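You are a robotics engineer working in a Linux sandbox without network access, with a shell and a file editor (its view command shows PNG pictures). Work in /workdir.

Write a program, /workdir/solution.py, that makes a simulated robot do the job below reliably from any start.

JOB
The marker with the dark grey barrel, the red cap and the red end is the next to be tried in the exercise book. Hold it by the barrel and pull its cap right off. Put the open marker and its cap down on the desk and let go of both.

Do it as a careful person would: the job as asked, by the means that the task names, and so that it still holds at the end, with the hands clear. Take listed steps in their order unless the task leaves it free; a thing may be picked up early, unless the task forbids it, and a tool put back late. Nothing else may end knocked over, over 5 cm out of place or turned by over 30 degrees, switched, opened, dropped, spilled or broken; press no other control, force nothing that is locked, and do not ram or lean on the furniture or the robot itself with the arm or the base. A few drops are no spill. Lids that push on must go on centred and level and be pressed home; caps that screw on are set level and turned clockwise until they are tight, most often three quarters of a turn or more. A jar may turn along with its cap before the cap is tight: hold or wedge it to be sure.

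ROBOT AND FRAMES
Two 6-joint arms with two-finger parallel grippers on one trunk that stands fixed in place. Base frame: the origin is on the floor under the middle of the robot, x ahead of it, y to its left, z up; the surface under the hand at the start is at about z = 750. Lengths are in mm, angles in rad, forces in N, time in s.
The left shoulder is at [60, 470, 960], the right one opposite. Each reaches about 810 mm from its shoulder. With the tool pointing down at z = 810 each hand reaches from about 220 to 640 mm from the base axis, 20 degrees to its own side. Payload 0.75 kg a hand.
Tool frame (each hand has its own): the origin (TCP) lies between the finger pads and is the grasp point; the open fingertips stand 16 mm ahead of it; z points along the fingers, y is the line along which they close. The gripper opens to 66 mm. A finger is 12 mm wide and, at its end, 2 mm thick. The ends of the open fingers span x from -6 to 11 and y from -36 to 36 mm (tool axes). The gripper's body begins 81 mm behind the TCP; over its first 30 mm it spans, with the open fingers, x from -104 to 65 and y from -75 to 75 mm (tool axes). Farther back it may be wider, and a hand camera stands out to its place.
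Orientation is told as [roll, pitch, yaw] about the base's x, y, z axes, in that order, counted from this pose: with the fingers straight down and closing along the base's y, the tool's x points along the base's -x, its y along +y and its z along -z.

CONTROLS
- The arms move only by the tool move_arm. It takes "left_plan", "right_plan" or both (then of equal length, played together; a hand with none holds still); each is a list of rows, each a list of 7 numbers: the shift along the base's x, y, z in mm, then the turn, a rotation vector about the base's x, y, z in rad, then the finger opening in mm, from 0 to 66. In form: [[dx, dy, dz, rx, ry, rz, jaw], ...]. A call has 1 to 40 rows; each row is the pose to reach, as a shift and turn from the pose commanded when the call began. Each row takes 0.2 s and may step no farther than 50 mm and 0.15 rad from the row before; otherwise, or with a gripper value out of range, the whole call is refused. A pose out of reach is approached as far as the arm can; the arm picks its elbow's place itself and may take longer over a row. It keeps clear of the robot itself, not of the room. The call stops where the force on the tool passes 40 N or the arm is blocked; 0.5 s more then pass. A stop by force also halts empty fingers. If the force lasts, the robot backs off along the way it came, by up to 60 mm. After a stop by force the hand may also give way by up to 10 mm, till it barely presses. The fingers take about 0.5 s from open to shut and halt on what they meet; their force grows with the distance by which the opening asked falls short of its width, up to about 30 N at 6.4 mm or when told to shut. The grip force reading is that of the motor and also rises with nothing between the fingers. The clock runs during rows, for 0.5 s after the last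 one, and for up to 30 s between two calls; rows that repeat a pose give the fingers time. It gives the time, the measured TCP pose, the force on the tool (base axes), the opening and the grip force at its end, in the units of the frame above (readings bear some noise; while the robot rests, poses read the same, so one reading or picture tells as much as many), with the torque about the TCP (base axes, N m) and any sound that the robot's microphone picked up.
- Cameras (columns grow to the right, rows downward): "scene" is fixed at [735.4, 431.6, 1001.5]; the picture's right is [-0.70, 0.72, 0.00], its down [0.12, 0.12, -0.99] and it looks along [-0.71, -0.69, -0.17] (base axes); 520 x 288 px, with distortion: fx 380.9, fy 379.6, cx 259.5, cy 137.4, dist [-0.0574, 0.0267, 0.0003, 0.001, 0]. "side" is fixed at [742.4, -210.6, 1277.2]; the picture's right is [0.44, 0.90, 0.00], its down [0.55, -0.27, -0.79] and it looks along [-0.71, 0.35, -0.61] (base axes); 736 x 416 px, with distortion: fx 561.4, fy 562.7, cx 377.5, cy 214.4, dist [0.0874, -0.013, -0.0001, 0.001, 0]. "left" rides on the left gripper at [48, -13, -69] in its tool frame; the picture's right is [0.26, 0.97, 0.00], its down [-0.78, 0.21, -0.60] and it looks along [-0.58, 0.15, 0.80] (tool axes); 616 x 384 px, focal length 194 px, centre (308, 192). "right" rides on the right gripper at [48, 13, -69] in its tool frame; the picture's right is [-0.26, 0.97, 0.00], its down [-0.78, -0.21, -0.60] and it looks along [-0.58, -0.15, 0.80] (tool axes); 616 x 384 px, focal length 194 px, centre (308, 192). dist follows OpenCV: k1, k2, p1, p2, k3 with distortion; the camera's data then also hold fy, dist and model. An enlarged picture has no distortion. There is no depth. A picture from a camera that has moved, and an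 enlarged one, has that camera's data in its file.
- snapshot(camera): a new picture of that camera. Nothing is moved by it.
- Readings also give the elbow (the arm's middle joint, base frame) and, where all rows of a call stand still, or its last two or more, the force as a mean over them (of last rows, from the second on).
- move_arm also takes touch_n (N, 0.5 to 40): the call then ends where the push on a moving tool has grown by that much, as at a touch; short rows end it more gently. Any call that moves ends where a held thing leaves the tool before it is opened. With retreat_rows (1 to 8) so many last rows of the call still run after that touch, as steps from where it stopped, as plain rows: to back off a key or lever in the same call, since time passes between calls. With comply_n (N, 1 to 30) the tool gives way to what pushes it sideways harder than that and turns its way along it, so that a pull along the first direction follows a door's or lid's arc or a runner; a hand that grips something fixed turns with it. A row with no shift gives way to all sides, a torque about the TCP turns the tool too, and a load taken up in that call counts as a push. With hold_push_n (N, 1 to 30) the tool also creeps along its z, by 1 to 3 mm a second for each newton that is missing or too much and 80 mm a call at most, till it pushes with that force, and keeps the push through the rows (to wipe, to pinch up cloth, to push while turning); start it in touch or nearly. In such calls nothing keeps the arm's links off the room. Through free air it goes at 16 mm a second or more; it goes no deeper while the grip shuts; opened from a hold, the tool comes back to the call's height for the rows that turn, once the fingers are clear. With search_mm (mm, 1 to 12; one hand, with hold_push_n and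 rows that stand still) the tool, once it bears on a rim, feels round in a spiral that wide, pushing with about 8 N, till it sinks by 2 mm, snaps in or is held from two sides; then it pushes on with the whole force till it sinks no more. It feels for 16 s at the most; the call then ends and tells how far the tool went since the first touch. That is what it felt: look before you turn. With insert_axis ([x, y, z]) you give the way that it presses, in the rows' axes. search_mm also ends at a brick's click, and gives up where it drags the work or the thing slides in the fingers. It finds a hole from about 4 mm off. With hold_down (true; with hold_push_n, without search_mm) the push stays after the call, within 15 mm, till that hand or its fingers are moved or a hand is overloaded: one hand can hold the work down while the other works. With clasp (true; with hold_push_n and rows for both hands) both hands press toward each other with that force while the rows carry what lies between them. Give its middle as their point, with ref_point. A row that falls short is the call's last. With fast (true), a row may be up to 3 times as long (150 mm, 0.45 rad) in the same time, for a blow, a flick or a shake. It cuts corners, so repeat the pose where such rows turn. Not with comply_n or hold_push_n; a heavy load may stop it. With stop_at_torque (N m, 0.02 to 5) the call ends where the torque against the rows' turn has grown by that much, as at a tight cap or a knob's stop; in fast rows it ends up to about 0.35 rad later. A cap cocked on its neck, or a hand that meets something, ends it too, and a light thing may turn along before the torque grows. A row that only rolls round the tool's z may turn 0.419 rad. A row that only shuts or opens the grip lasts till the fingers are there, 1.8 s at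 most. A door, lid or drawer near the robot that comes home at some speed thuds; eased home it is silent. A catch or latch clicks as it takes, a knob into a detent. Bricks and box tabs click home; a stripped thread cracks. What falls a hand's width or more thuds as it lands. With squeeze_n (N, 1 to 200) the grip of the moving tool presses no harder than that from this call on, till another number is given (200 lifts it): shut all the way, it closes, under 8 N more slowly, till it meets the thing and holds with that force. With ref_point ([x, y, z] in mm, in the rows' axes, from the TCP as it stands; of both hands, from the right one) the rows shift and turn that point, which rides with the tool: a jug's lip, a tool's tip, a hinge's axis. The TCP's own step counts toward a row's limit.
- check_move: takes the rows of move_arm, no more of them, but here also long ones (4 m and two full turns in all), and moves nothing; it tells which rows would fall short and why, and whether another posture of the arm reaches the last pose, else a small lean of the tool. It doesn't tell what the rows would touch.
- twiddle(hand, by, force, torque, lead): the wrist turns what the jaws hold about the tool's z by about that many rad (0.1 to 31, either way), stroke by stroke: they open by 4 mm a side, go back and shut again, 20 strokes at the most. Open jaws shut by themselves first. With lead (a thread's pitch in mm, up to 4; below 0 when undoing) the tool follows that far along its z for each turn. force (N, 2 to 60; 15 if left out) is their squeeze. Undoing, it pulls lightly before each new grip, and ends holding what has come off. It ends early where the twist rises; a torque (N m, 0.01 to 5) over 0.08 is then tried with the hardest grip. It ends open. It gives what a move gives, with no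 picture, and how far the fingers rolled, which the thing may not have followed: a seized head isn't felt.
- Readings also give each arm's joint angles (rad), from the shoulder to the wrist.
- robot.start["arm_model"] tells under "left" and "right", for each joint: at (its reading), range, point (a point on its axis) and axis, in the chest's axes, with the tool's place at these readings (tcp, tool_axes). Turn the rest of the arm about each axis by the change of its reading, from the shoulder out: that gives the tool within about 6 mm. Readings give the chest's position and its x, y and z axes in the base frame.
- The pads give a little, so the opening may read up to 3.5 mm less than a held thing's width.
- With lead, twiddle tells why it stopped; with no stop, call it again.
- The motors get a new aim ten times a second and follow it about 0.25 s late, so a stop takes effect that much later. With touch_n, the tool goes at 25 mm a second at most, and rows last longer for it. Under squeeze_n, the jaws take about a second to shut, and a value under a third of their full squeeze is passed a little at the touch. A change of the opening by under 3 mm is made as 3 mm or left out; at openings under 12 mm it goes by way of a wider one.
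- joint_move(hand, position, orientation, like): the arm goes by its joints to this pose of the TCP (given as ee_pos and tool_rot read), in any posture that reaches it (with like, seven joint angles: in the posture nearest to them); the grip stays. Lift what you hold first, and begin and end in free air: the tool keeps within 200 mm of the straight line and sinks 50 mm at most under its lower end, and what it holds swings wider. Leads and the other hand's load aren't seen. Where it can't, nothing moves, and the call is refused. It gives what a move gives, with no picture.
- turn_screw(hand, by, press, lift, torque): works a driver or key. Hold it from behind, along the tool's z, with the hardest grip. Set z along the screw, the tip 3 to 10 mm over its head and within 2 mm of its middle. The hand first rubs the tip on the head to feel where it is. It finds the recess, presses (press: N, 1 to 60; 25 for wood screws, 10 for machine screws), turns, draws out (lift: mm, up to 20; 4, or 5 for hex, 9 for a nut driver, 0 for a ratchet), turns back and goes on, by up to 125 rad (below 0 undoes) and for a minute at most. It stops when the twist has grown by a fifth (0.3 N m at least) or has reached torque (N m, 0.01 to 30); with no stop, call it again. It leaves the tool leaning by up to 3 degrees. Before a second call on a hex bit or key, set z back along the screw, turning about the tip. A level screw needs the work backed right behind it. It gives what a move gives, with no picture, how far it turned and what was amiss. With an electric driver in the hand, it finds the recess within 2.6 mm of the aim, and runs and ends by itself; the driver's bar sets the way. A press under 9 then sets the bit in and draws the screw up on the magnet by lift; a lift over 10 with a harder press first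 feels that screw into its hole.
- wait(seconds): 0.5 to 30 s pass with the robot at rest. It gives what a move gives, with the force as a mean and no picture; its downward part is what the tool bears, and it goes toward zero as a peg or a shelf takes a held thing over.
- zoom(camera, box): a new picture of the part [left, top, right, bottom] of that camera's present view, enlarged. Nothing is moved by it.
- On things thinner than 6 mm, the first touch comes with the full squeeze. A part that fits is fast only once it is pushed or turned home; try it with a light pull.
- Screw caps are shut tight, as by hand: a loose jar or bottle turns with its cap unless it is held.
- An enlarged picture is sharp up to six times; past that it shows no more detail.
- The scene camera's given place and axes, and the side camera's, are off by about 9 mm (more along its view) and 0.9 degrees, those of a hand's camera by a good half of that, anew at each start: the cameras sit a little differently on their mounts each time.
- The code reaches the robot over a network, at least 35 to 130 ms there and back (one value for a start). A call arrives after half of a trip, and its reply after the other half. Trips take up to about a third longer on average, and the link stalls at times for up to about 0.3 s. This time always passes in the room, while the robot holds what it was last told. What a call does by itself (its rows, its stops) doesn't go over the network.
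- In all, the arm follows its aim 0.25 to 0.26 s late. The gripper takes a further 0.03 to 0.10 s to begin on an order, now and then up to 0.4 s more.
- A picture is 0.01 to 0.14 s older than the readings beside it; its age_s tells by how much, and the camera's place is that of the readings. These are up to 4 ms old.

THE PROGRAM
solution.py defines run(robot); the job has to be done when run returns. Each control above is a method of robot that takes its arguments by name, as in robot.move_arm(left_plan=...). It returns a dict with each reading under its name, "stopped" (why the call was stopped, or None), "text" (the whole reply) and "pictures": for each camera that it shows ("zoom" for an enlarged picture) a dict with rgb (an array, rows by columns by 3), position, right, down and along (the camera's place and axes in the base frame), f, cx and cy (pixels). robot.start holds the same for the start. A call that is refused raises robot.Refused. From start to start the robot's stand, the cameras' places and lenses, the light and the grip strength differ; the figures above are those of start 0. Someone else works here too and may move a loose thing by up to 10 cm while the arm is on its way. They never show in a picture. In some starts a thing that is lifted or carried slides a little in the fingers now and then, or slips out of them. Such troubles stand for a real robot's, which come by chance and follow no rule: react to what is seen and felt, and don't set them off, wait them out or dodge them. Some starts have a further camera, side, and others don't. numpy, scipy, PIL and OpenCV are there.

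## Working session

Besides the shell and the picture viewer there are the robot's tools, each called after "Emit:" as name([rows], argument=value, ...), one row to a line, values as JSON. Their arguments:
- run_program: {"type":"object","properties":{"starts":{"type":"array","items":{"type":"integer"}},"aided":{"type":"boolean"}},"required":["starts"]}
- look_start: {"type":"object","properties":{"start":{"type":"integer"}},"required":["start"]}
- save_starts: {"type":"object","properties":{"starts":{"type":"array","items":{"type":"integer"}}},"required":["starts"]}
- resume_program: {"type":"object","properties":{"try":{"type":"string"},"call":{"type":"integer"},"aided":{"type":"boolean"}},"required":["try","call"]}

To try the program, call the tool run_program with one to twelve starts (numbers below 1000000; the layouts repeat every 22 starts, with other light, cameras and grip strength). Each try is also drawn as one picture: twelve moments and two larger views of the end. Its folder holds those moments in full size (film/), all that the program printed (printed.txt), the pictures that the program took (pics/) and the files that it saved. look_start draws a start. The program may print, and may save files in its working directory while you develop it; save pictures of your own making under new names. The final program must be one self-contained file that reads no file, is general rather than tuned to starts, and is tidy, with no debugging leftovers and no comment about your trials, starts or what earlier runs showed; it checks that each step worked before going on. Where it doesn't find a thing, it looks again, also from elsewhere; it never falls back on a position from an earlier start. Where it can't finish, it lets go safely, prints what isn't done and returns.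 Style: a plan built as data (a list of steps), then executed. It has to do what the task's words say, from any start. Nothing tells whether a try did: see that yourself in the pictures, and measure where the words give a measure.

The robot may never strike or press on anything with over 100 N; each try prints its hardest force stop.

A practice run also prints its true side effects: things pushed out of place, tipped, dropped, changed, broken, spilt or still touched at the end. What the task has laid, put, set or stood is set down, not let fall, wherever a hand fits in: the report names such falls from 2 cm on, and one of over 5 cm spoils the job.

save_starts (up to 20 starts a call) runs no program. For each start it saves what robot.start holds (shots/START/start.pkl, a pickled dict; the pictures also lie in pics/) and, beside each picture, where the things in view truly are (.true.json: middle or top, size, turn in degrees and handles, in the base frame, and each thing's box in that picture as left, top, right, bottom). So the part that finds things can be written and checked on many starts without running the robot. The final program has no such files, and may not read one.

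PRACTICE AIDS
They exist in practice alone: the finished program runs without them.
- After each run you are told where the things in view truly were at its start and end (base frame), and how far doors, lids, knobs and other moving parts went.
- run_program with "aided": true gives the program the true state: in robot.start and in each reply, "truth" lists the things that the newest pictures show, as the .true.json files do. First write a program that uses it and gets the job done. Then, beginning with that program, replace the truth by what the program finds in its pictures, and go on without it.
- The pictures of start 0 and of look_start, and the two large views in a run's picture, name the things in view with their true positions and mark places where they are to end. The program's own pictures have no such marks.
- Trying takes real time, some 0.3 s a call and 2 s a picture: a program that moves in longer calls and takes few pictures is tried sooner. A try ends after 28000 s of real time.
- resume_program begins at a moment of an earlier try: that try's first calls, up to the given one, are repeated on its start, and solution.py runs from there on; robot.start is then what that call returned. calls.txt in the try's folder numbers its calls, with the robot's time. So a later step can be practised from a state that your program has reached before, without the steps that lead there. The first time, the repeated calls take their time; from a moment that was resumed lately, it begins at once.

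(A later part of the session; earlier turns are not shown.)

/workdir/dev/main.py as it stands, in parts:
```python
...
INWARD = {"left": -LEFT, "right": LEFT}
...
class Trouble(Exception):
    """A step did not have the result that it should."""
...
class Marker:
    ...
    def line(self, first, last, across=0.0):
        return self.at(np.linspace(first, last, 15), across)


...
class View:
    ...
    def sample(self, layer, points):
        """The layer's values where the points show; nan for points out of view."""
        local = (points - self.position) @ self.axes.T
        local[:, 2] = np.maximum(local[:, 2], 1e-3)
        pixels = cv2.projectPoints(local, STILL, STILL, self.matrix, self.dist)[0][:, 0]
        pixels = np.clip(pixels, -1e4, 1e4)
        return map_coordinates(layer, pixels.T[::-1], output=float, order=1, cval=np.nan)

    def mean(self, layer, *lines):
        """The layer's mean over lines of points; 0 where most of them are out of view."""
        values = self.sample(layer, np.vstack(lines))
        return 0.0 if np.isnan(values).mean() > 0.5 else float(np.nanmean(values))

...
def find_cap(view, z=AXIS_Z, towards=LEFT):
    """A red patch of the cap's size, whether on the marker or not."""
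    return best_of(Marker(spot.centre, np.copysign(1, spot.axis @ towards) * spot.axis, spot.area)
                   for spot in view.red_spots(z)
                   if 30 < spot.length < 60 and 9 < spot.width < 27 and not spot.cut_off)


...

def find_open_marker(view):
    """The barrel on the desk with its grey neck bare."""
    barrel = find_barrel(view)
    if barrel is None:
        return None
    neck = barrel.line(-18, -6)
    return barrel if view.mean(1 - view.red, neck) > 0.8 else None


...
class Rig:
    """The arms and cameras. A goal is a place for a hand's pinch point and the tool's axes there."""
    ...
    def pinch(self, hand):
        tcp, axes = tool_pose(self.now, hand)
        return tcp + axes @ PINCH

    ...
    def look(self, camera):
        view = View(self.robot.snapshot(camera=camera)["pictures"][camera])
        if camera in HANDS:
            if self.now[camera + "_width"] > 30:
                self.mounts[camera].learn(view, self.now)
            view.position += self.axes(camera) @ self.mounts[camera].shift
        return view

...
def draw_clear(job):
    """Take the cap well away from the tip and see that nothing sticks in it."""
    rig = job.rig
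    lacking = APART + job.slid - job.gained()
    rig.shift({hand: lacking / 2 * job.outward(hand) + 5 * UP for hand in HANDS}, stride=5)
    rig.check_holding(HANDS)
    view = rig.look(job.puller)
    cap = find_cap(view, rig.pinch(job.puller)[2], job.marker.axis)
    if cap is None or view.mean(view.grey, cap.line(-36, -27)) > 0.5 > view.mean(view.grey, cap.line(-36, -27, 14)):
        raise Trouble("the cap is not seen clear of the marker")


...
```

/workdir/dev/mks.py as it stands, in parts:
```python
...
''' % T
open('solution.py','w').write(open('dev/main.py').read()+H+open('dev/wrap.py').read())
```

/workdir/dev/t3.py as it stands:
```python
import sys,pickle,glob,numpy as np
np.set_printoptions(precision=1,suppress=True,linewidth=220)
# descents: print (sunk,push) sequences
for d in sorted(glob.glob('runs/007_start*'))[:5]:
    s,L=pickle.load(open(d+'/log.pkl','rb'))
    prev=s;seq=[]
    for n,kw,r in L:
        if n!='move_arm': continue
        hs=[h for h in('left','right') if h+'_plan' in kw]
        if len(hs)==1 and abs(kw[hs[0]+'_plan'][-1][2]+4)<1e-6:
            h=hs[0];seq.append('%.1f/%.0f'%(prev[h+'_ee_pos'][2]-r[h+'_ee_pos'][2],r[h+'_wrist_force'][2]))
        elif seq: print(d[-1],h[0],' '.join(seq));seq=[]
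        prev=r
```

View /tmp/a.png

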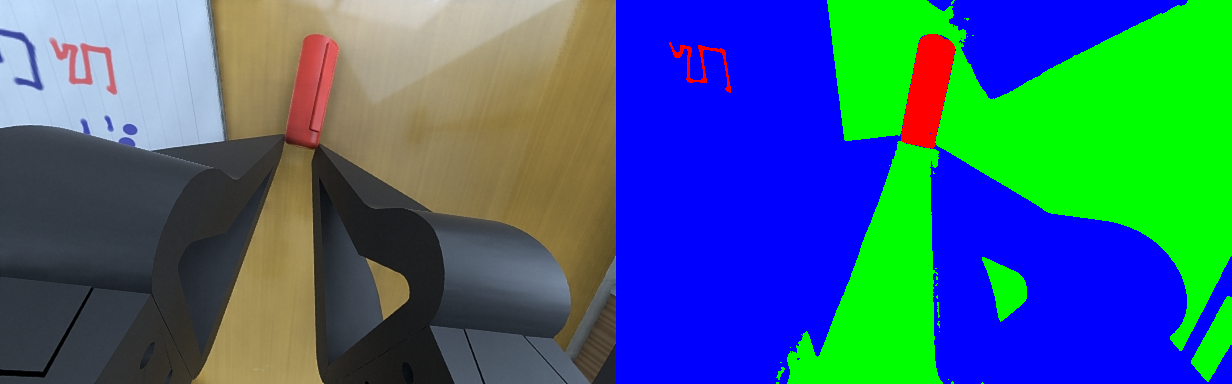

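```bash
cd /workdir && cat > /tmp/t2.py <<'E'
import sys,pickle,glob,numpy as np,re
sys.path.insert(0,'dev')
import main as M
for d in sorted(glob.glob('runs/0[12]*')):
    try:
        s,L=pickle.load(open(d+'/log.pkl','rb')); txt=open(d+'/log.txt').read().split('\n')
    except Exception: continue
    step=None; marks={}
    for l in txt:
        if l.startswith('##'): step=l[3:]
        m=re.match(r'(\d+) snapshot',l)
        if m: marks[int(m.group(1))]=step
    class R: start=s
    rig=M.Rig(R)
    res=[]
    lastcap=None
    for i,(n,kw,r) in enumerate(L):
        if n in('move_arm',): rig.now=r
        if n=='snapshot' and kw['camera'] in M.HANDS:
            st=marks.get(i+1)
            if st not in('grip the cap','pull the cap off','draw the cap clear'): continue
            class RR:
                def snapshot(self,camera): return r
            rig.robot=RR()
            h=kw['camera']
            v=rig.look(h)
            z=M.AXIS_Z if st=='grip the cap' else rig.pinch(h)[2]
            if rig.pinch(h)[2]>785 and st=='grip the cap': continue
            cap=M.find_cap(v,z,-M.INWARD[h])
            if cap is None: res.append((st[:4],None)); continue
            cv=v.mean(v.value,cap.line(-14,14))
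            vals=v.sample(v.value,cap.line(-36,-27))
            res.append((st[:4],round(float(np.nanmedian(vals))/cv,2) if not np.isnan(vals).all() else 'out',round(v.mean(v.grey,cap.line(-36,-27)),1)))
    print(d[5:],res)
E
python /tmp/t2.py 2>&1 | cut -c1-170
```

```text
010_start0 [('grip', 0.8, 1.0), ('grip', 0.95, 1.0), ('pull', 1.31, 0.0)]
010_start1 [('grip', 0.94, 1.0), ('pull', 1.13, 0.0)]
010_start2 [('grip', 0.61, 1.0), ('grip', 0.78, 1.0), ('grip', 0.86, 1.0), ('pull', 1.29, 0.0)]
011_start0 [('grip', 0.81, 1.0), ('grip', 0.98, 1.0), ('pull', 1.3, 0.0)]
011_start10 [('grip', 0.91, 1.0), ('grip', 1.07, 1.0), ('pull', 1.25, 0.0)]
011_start12 [('grip', 0.88, 1.0), ('grip', 1.02, 1.0), ('pull', 1.22, 0.0)]
011_start13 [('grip', 0.81, 1.0), ('grip', 1.0, 1.0), ('grip', 1.05, 1.0), ('pull', 1.29, 0.0)]
011_start14 [('grip', 0.87, 1.0), ('grip', 1.08, 1.0), ('pull', 1.22, 0.0)]
011_start15 [('grip', 0.87, 1.0), ('grip', 1.0, 1.0), ('pull', 1.18, 0.0)]
011_start16 [('grip', 1.0, 1.0), ('grip', 1.06, 1.0), ('pull', 1.39, 0.0)]
011_start9 [('grip', 0.96, 1.0), ('grip', 0.99, 1.0), ('pull', 1.21, 0.0)]
012_start1 []
012_start13 [('grip', 0.83, 1.0), ('grip', 0.97, 1.0), ('grip', 0.99, 1.0), ('pull', 1.45, 1.0)]
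012_start2 []
012_start4 [('grip', 1.01, 1.0), ('grip', 1.06, 1.0), ('pull', 1.43, 0.0)]
012_start5 [('grip', 0.94, 1.0), ('grip', 1.04, 1.0), ('pull', 1.13, 0.0)]
012_start6 [('grip', 1.08, 1.0), ('grip', 1.19, 1.0), ('pull', 1.45, 0.0)]
013_start1 [('grip', 0.82, 1.0), ('grip', 0.86, 1.0), ('pull', 1.0, 0.0)]
013_start10 [('grip', 0.93, 1.0), ('grip', 1.12, 1.0), ('pull', 1.24, 0.0)]
013_start12 [('grip', 0.85, 1.0), ('pull', 0.9, 0.0)]
013_start13 [('grip', 0.92, 1.0), ('grip', 0.93, 1.0), ('grip', 1.02, 1.0), ('pull', 1.33, 0.0)]
013_start15 [('grip', 0.95, 1.0), ('grip', 0.98, 1.0), ('grip', 1.07, 1.0), ('pull', 1.21, 0.0)]
013_start2 [('grip', 0.85, 1.0), ('pull', 1.28, 0.0)]
014_start3 [('grip', 0.98, 1.0), ('grip', 1.05, 1.0), ('grip', 1.16, 1.0), ('pull', 1.32, 0.0)]
014_start4 [('grip', 0.86, 1.0), ('grip', 1.01, 1.0), ('pull', 1.42, 0.0)]
014_start5 [('grip', 1.15, 1.0), ('pull', None), ('pull', None), ('grip', 0.97, 1.0), ('grip', 1.18, 1.0), ('pull', 1.23, 0.0)]
014_start6 [('grip', 1.22, 1.0), ('pull', None), ('pull', None), ('grip', 1.24, 1.0), ('pull', 1.29, 0.0)]
014_start7 [('grip', 1.06, 1.0), ('grip', 1.15, 1.0), ('pull', 1.07, 0.0)]
014_start8 [('grip', 0.99, 1.0), ('grip', 0.97, 1.0), ('grip', 1.18, 1.0), ('pull', 1.28, 0.0)]
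015_start10 []
015_start12 [('grip', 0.91, 1.0), ('grip', 1.04, 1.0), ('pull', 1.33, 0.0)]
015_start13 []
015_start7 []
016_start10 [('grip', 0.57, 1.0), ('pull', 1.24, 0.0)]
016_start11 [('grip', 0.99, 1.0), ('pull', 1.21, 0.0)]
016_start13 [('grip', 0.97, 1.0), ('grip', 1.1, 1.0), ('grip', 1.16, 1.0), ('pull', 0.98, 0.0)]
016_start4 [('grip', 0.88, 1.0), ('grip', 0.85, 1.0), ('pull', 1.3, 0.0)]
016_start7 []
017_start11 [('grip', 1.08, 1.0), ('pull', None), ('pull', None), ('grip', 0.99, 1.0), ('grip', 1.06, 1.0), ('pull', 1.22, 0.0)]
017_start12 [('grip', 1.01, 1.0), ('pull', None), ('pull', None), ('grip', 1.02, 1.0), ('pull', None), ('pull', None), ('grip', 0.96, 1.0), ('pull', None), ('pull', None)
017_start15 [('grip', 0.86, 1.0), ('grip', 1.03, 1.0), ('pull', 1.21, 0.0)]
017_start9 [('grip', 0.78, 1.0), ('grip', 0.96, 1.0), ('grip', 1.01, 1.0), ('pull', 1.19, 0.0)]
018_start17 [('grip', 0.94, 1.0), ('grip', 0.97, 1.0), ('grip', 1.1, 1.0), ('pull', 1.23, 0.0)]
018_start18 [('grip', 0.99, 1.0), ('grip', 1.13, 1.0), ('pull', 1.34, 0.0)]
018_start19 [('grip', 0.94, 1.0), ('grip', 1.08, 1.0), ('grip', 1.05, 1.0), ('pull', 1.22, 0.0)]
018_start20 [('grip', 0.82, 1.0), ('grip', 0.9, 1.0), ('grip', 1.14, 1.0), ('pull', 1.28, 0.0)]
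018_start21 [('grip', 1.01, 1.0), ('grip', 1.1, 1.0), ('grip', 1.16, 1.0), ('pull', 1.31, 0.0)]
018_start22 [('grip', 1.07, 1.0), ('grip', 1.13, 1.0), ('pull', 1.24, 0.0)]
018_start23 [('grip', 1.06, 1.0), ('pull', 1.22, 0.0)]
018_start24 [('grip', 0.82, 1.0), ('grip', 0.91, 1.0), ('grip', 0.95, 1.0), ('pull', 1.21, 0.0)]
018_start25 [('grip', 0.96, 1.0), ('grip', 1.08, 1.0), ('grip', 1.24, 1.0), ('pull', 1.38, 0.0)]
018_start26 [('grip', 0.86, 1.0), ('grip', 1.03, 1.0), ('pull', 1.11, 0.0)]
018_start27 [('grip', 1.01, 1.0), ('grip', 1.15, 1.0), ('pull', 1.37, 0.0)]
018_start28 [('grip', 1.09, 1.0), ('grip', 1.21, 1.0), ('pull', 1.18, 0.0)]
019_start1037 [('grip', 0.95, 1.0), ('grip', 1.06, 1.0), ('pull', 1.23, 0.0)]
019_start130555 [('grip', 1.16, 1.0), ('pull', 1.22, 0.0)]
019_start19 [('grip', 0.99, 1.0), ('grip', 1.09, 1.0), ('pull', 1.22, 0.0)]
019_start20411 [('grip', 1.09, 1.0), ('pull', 1.17, 0.0)]
019_start248016 [('grip', 1.03, 1.0), ('grip', 1.13, 1.0), ('pull', 1.19, 0.0)]
019_start391872 [('grip', 0.97, 1.0), ('grip', 0.98, 1.0), ('grip', 1.15, 1.0), ('pull', 0.94, 0.0)]
019_start505049 [('grip', 0.98, 1.0), ('grip', 0.96, 1.0), ('grip', 1.12, 1.0), ('pull', 1.26, 0.0)]
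019_start666001 [('grip', 1.08, 1.0), ('grip', 1.31, 1.0), ('pull', 1.23, 0.0)]
019_start731288 [('grip', 1.0, 1.0), ('grip', 0.96, 1.0), ('grip', 1.18, 1.0), ('pull', 1.17, 0.0)]
019_start77123 [('grip', 0.92, 1.0), ('grip', 1.15, 1.0), ('grip', 1.11, 1.0), ('pull', 1.45, 0.0)]
019_start850310 [('grip', 0.92, 1.0), ('grip', 1.08, 1.0), ('pull', 1.03, 0.0)]
019_start999983 [('grip', 0.94, 1.0), ('grip', 1.08, 1.0), ('pull', 1.21, 0.0)]
020_start17 [('grip', 0.96, 1.0), ('grip', 1.09, 1.0), ('pull', None), ('pull', None), ('grip', 0.97, 1.0), ('grip', 1.09, 1.0), ('draw', 1.26, 0.0)]
020_start19 [('grip', 0.94, 1.0), ('grip', 1.07, 1.0), ('draw', None), ('draw', None)]
020_start22 [('grip', 1.03, 1.0), ('grip', 1.12, 1.0), ('draw', 1.28, 0.0)]
020_start25 [('grip', 0.94, 1.0), ('grip', 1.11, 1.0), ('grip', 1.22, 1.0), ('draw', None), ('draw', None)]
020_start26 [('grip', 0.83, 1.0), ('grip', 1.05, 1.0), ('draw', 1.16, 0.0)]
020_start27 [('grip', 0.94, 1.0), ('grip', 0.99, 1.0), ('grip', 1.19, 1.0), ('draw', 1.21, 0.0)]
021_start18 [('grip', 0.98, 1.0), ('grip', 1.17, 1.0), ('draw', None), ('draw', None)]
021_start19 [('grip', 0.94, 1.0), ('grip', 1.09, 1.0), ('draw', None), ('draw', None)]
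021_start21 [('grip', 1.01, 1.0), ('grip', 1.14, 1.0), ('grip', 1.17, 1.0), ('draw', None), ('draw', None), ('grip', 0.68, 0.0), ('grip', 0.76, 0.0), ('grip', 0.76, 0.0),
021_start22 [('grip', 1.05, 1.0), ('grip', 1.13, 1.0), ('draw', None), ('draw', None)]
021_start24 [('grip', 0.81, 1.0), ('grip', 0.97, 1.0), ('draw', 1.15, 0.0)]
022_start17 [('grip', 0.94, 1.0), ('grip', 0.96, 1.0), ('grip', 1.08, 1.0), ('pull', None), ('pull', None), ('grip', 0.96, 1.0), ('grip', 1.11, 1.0), ('draw', 1.25, 0.0)]
022_start18 [('grip', 0.97, 1.0), ('grip', 1.16, 1.0), ('draw', None), ('draw', None), ('grip', 0.3, 1.0), ('grip', 0.36, 0.9), ('draw', 1.25, 0.0)]
022_start20 [('grip', 0.8, 1.0), ('grip', 1.17, 1.0), ('draw', None), ('draw', None), ('grip', 0.33, 0.5), ('grip', 0.38, 0.5), ('draw', 1.36, 0.0)]
022_start22 [('grip', 1.04, 1.0), ('grip', 1.13, 1.0), ('draw', None), ('draw', None), ('grip', 0.79, 0.0), ('grip', 0.79, 0.0), ('draw', 1.28, 0.0)]
022_start23 [('grip', 0.94, 1.0), ('grip', 1.09, 1.0), ('draw', None), ('draw', None), ('grip', 0.37, 1.0), ('grip', 0.43, 1.0), ('draw', 1.22, 0.0)]
023_start22 [('grip', 1.08, 1.0), ('grip', 1.13, 1.0), ('draw', None), ('draw', None), ('grip', 0.72, 0.0), ('grip', 0.77, 0.0), ('draw', 1.29, 0.0)]
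023_start25 [('grip', 0.98, 1.0), ('grip', 1.04, 1.0), ('grip', 1.23, 1.0), ('grip', 1.1, 1.0), ('grip', 1.22, 1.0), ('draw', 1.37, 0.0)]
023_start28 [('grip', 1.07, 1.0), ('grip', 1.22, 1.0), ('draw', 1.02, 0.5), ('draw', None), ('draw', None)]
```

```bash
cd /workdir && cp dev/main.py dev/main_v3.py && python - <<'E'
p='dev/main.py'
s=open(p).read()
old='''    if cap is None or view.mean(view.grey, cap.line(-36, -27)) > 0.5 > view.mean(view.grey, cap.line(-36, -27, 14)):
        raise Trouble("the cap is not seen clear of the marker")
'''
new='''    if cap is None or mouth_filled(view, cap):
        raise Trouble("the cap is not seen clear of the marker")
'''
assert old in s
s=s.replace(old,new)
old='''def find_open_marker(view):'''
new='''def mouth_filled(view, cap):
    """Whether something grey, with the desk on both sides of it, sticks out of the cap."""
    beside = (cap.line(-36, -27, -14), cap.line(-36, -27, 14))
    return view.mean(view.grey, cap.line(-36, -27)) > 0.5 and view.mean(view.wood, *beside) > 0.6


def find_open_marker(view):'''
s=s.replace(old,new)
open(p,'w').write(s)
t=open('/tmp/t2.py').read()
t=t.replace("res.append((st[:4],round(float(np.nanmedian(vals))/cv,2) if not np.isnan(vals).all() else 'out',round(v.mean(v.grey,cap.line(-36,-27)),1)))","T[(st[:4],bool(M.mouth_filled(v,cap)))]+=1").replace("    print(d[5:],res)","print(T)").replace("import main as M","import main as M,collections;T=collections.Counter()")
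open('/tmp/t3.py','w').write(t)
E
python /tmp/t3.py; cat dev/main.py dev/wrap.py > solution.py
```

```text
Counter({('grip', True): 184, ('pull', False): 59, ('grip', False): 17, ('draw', False): 14})
```

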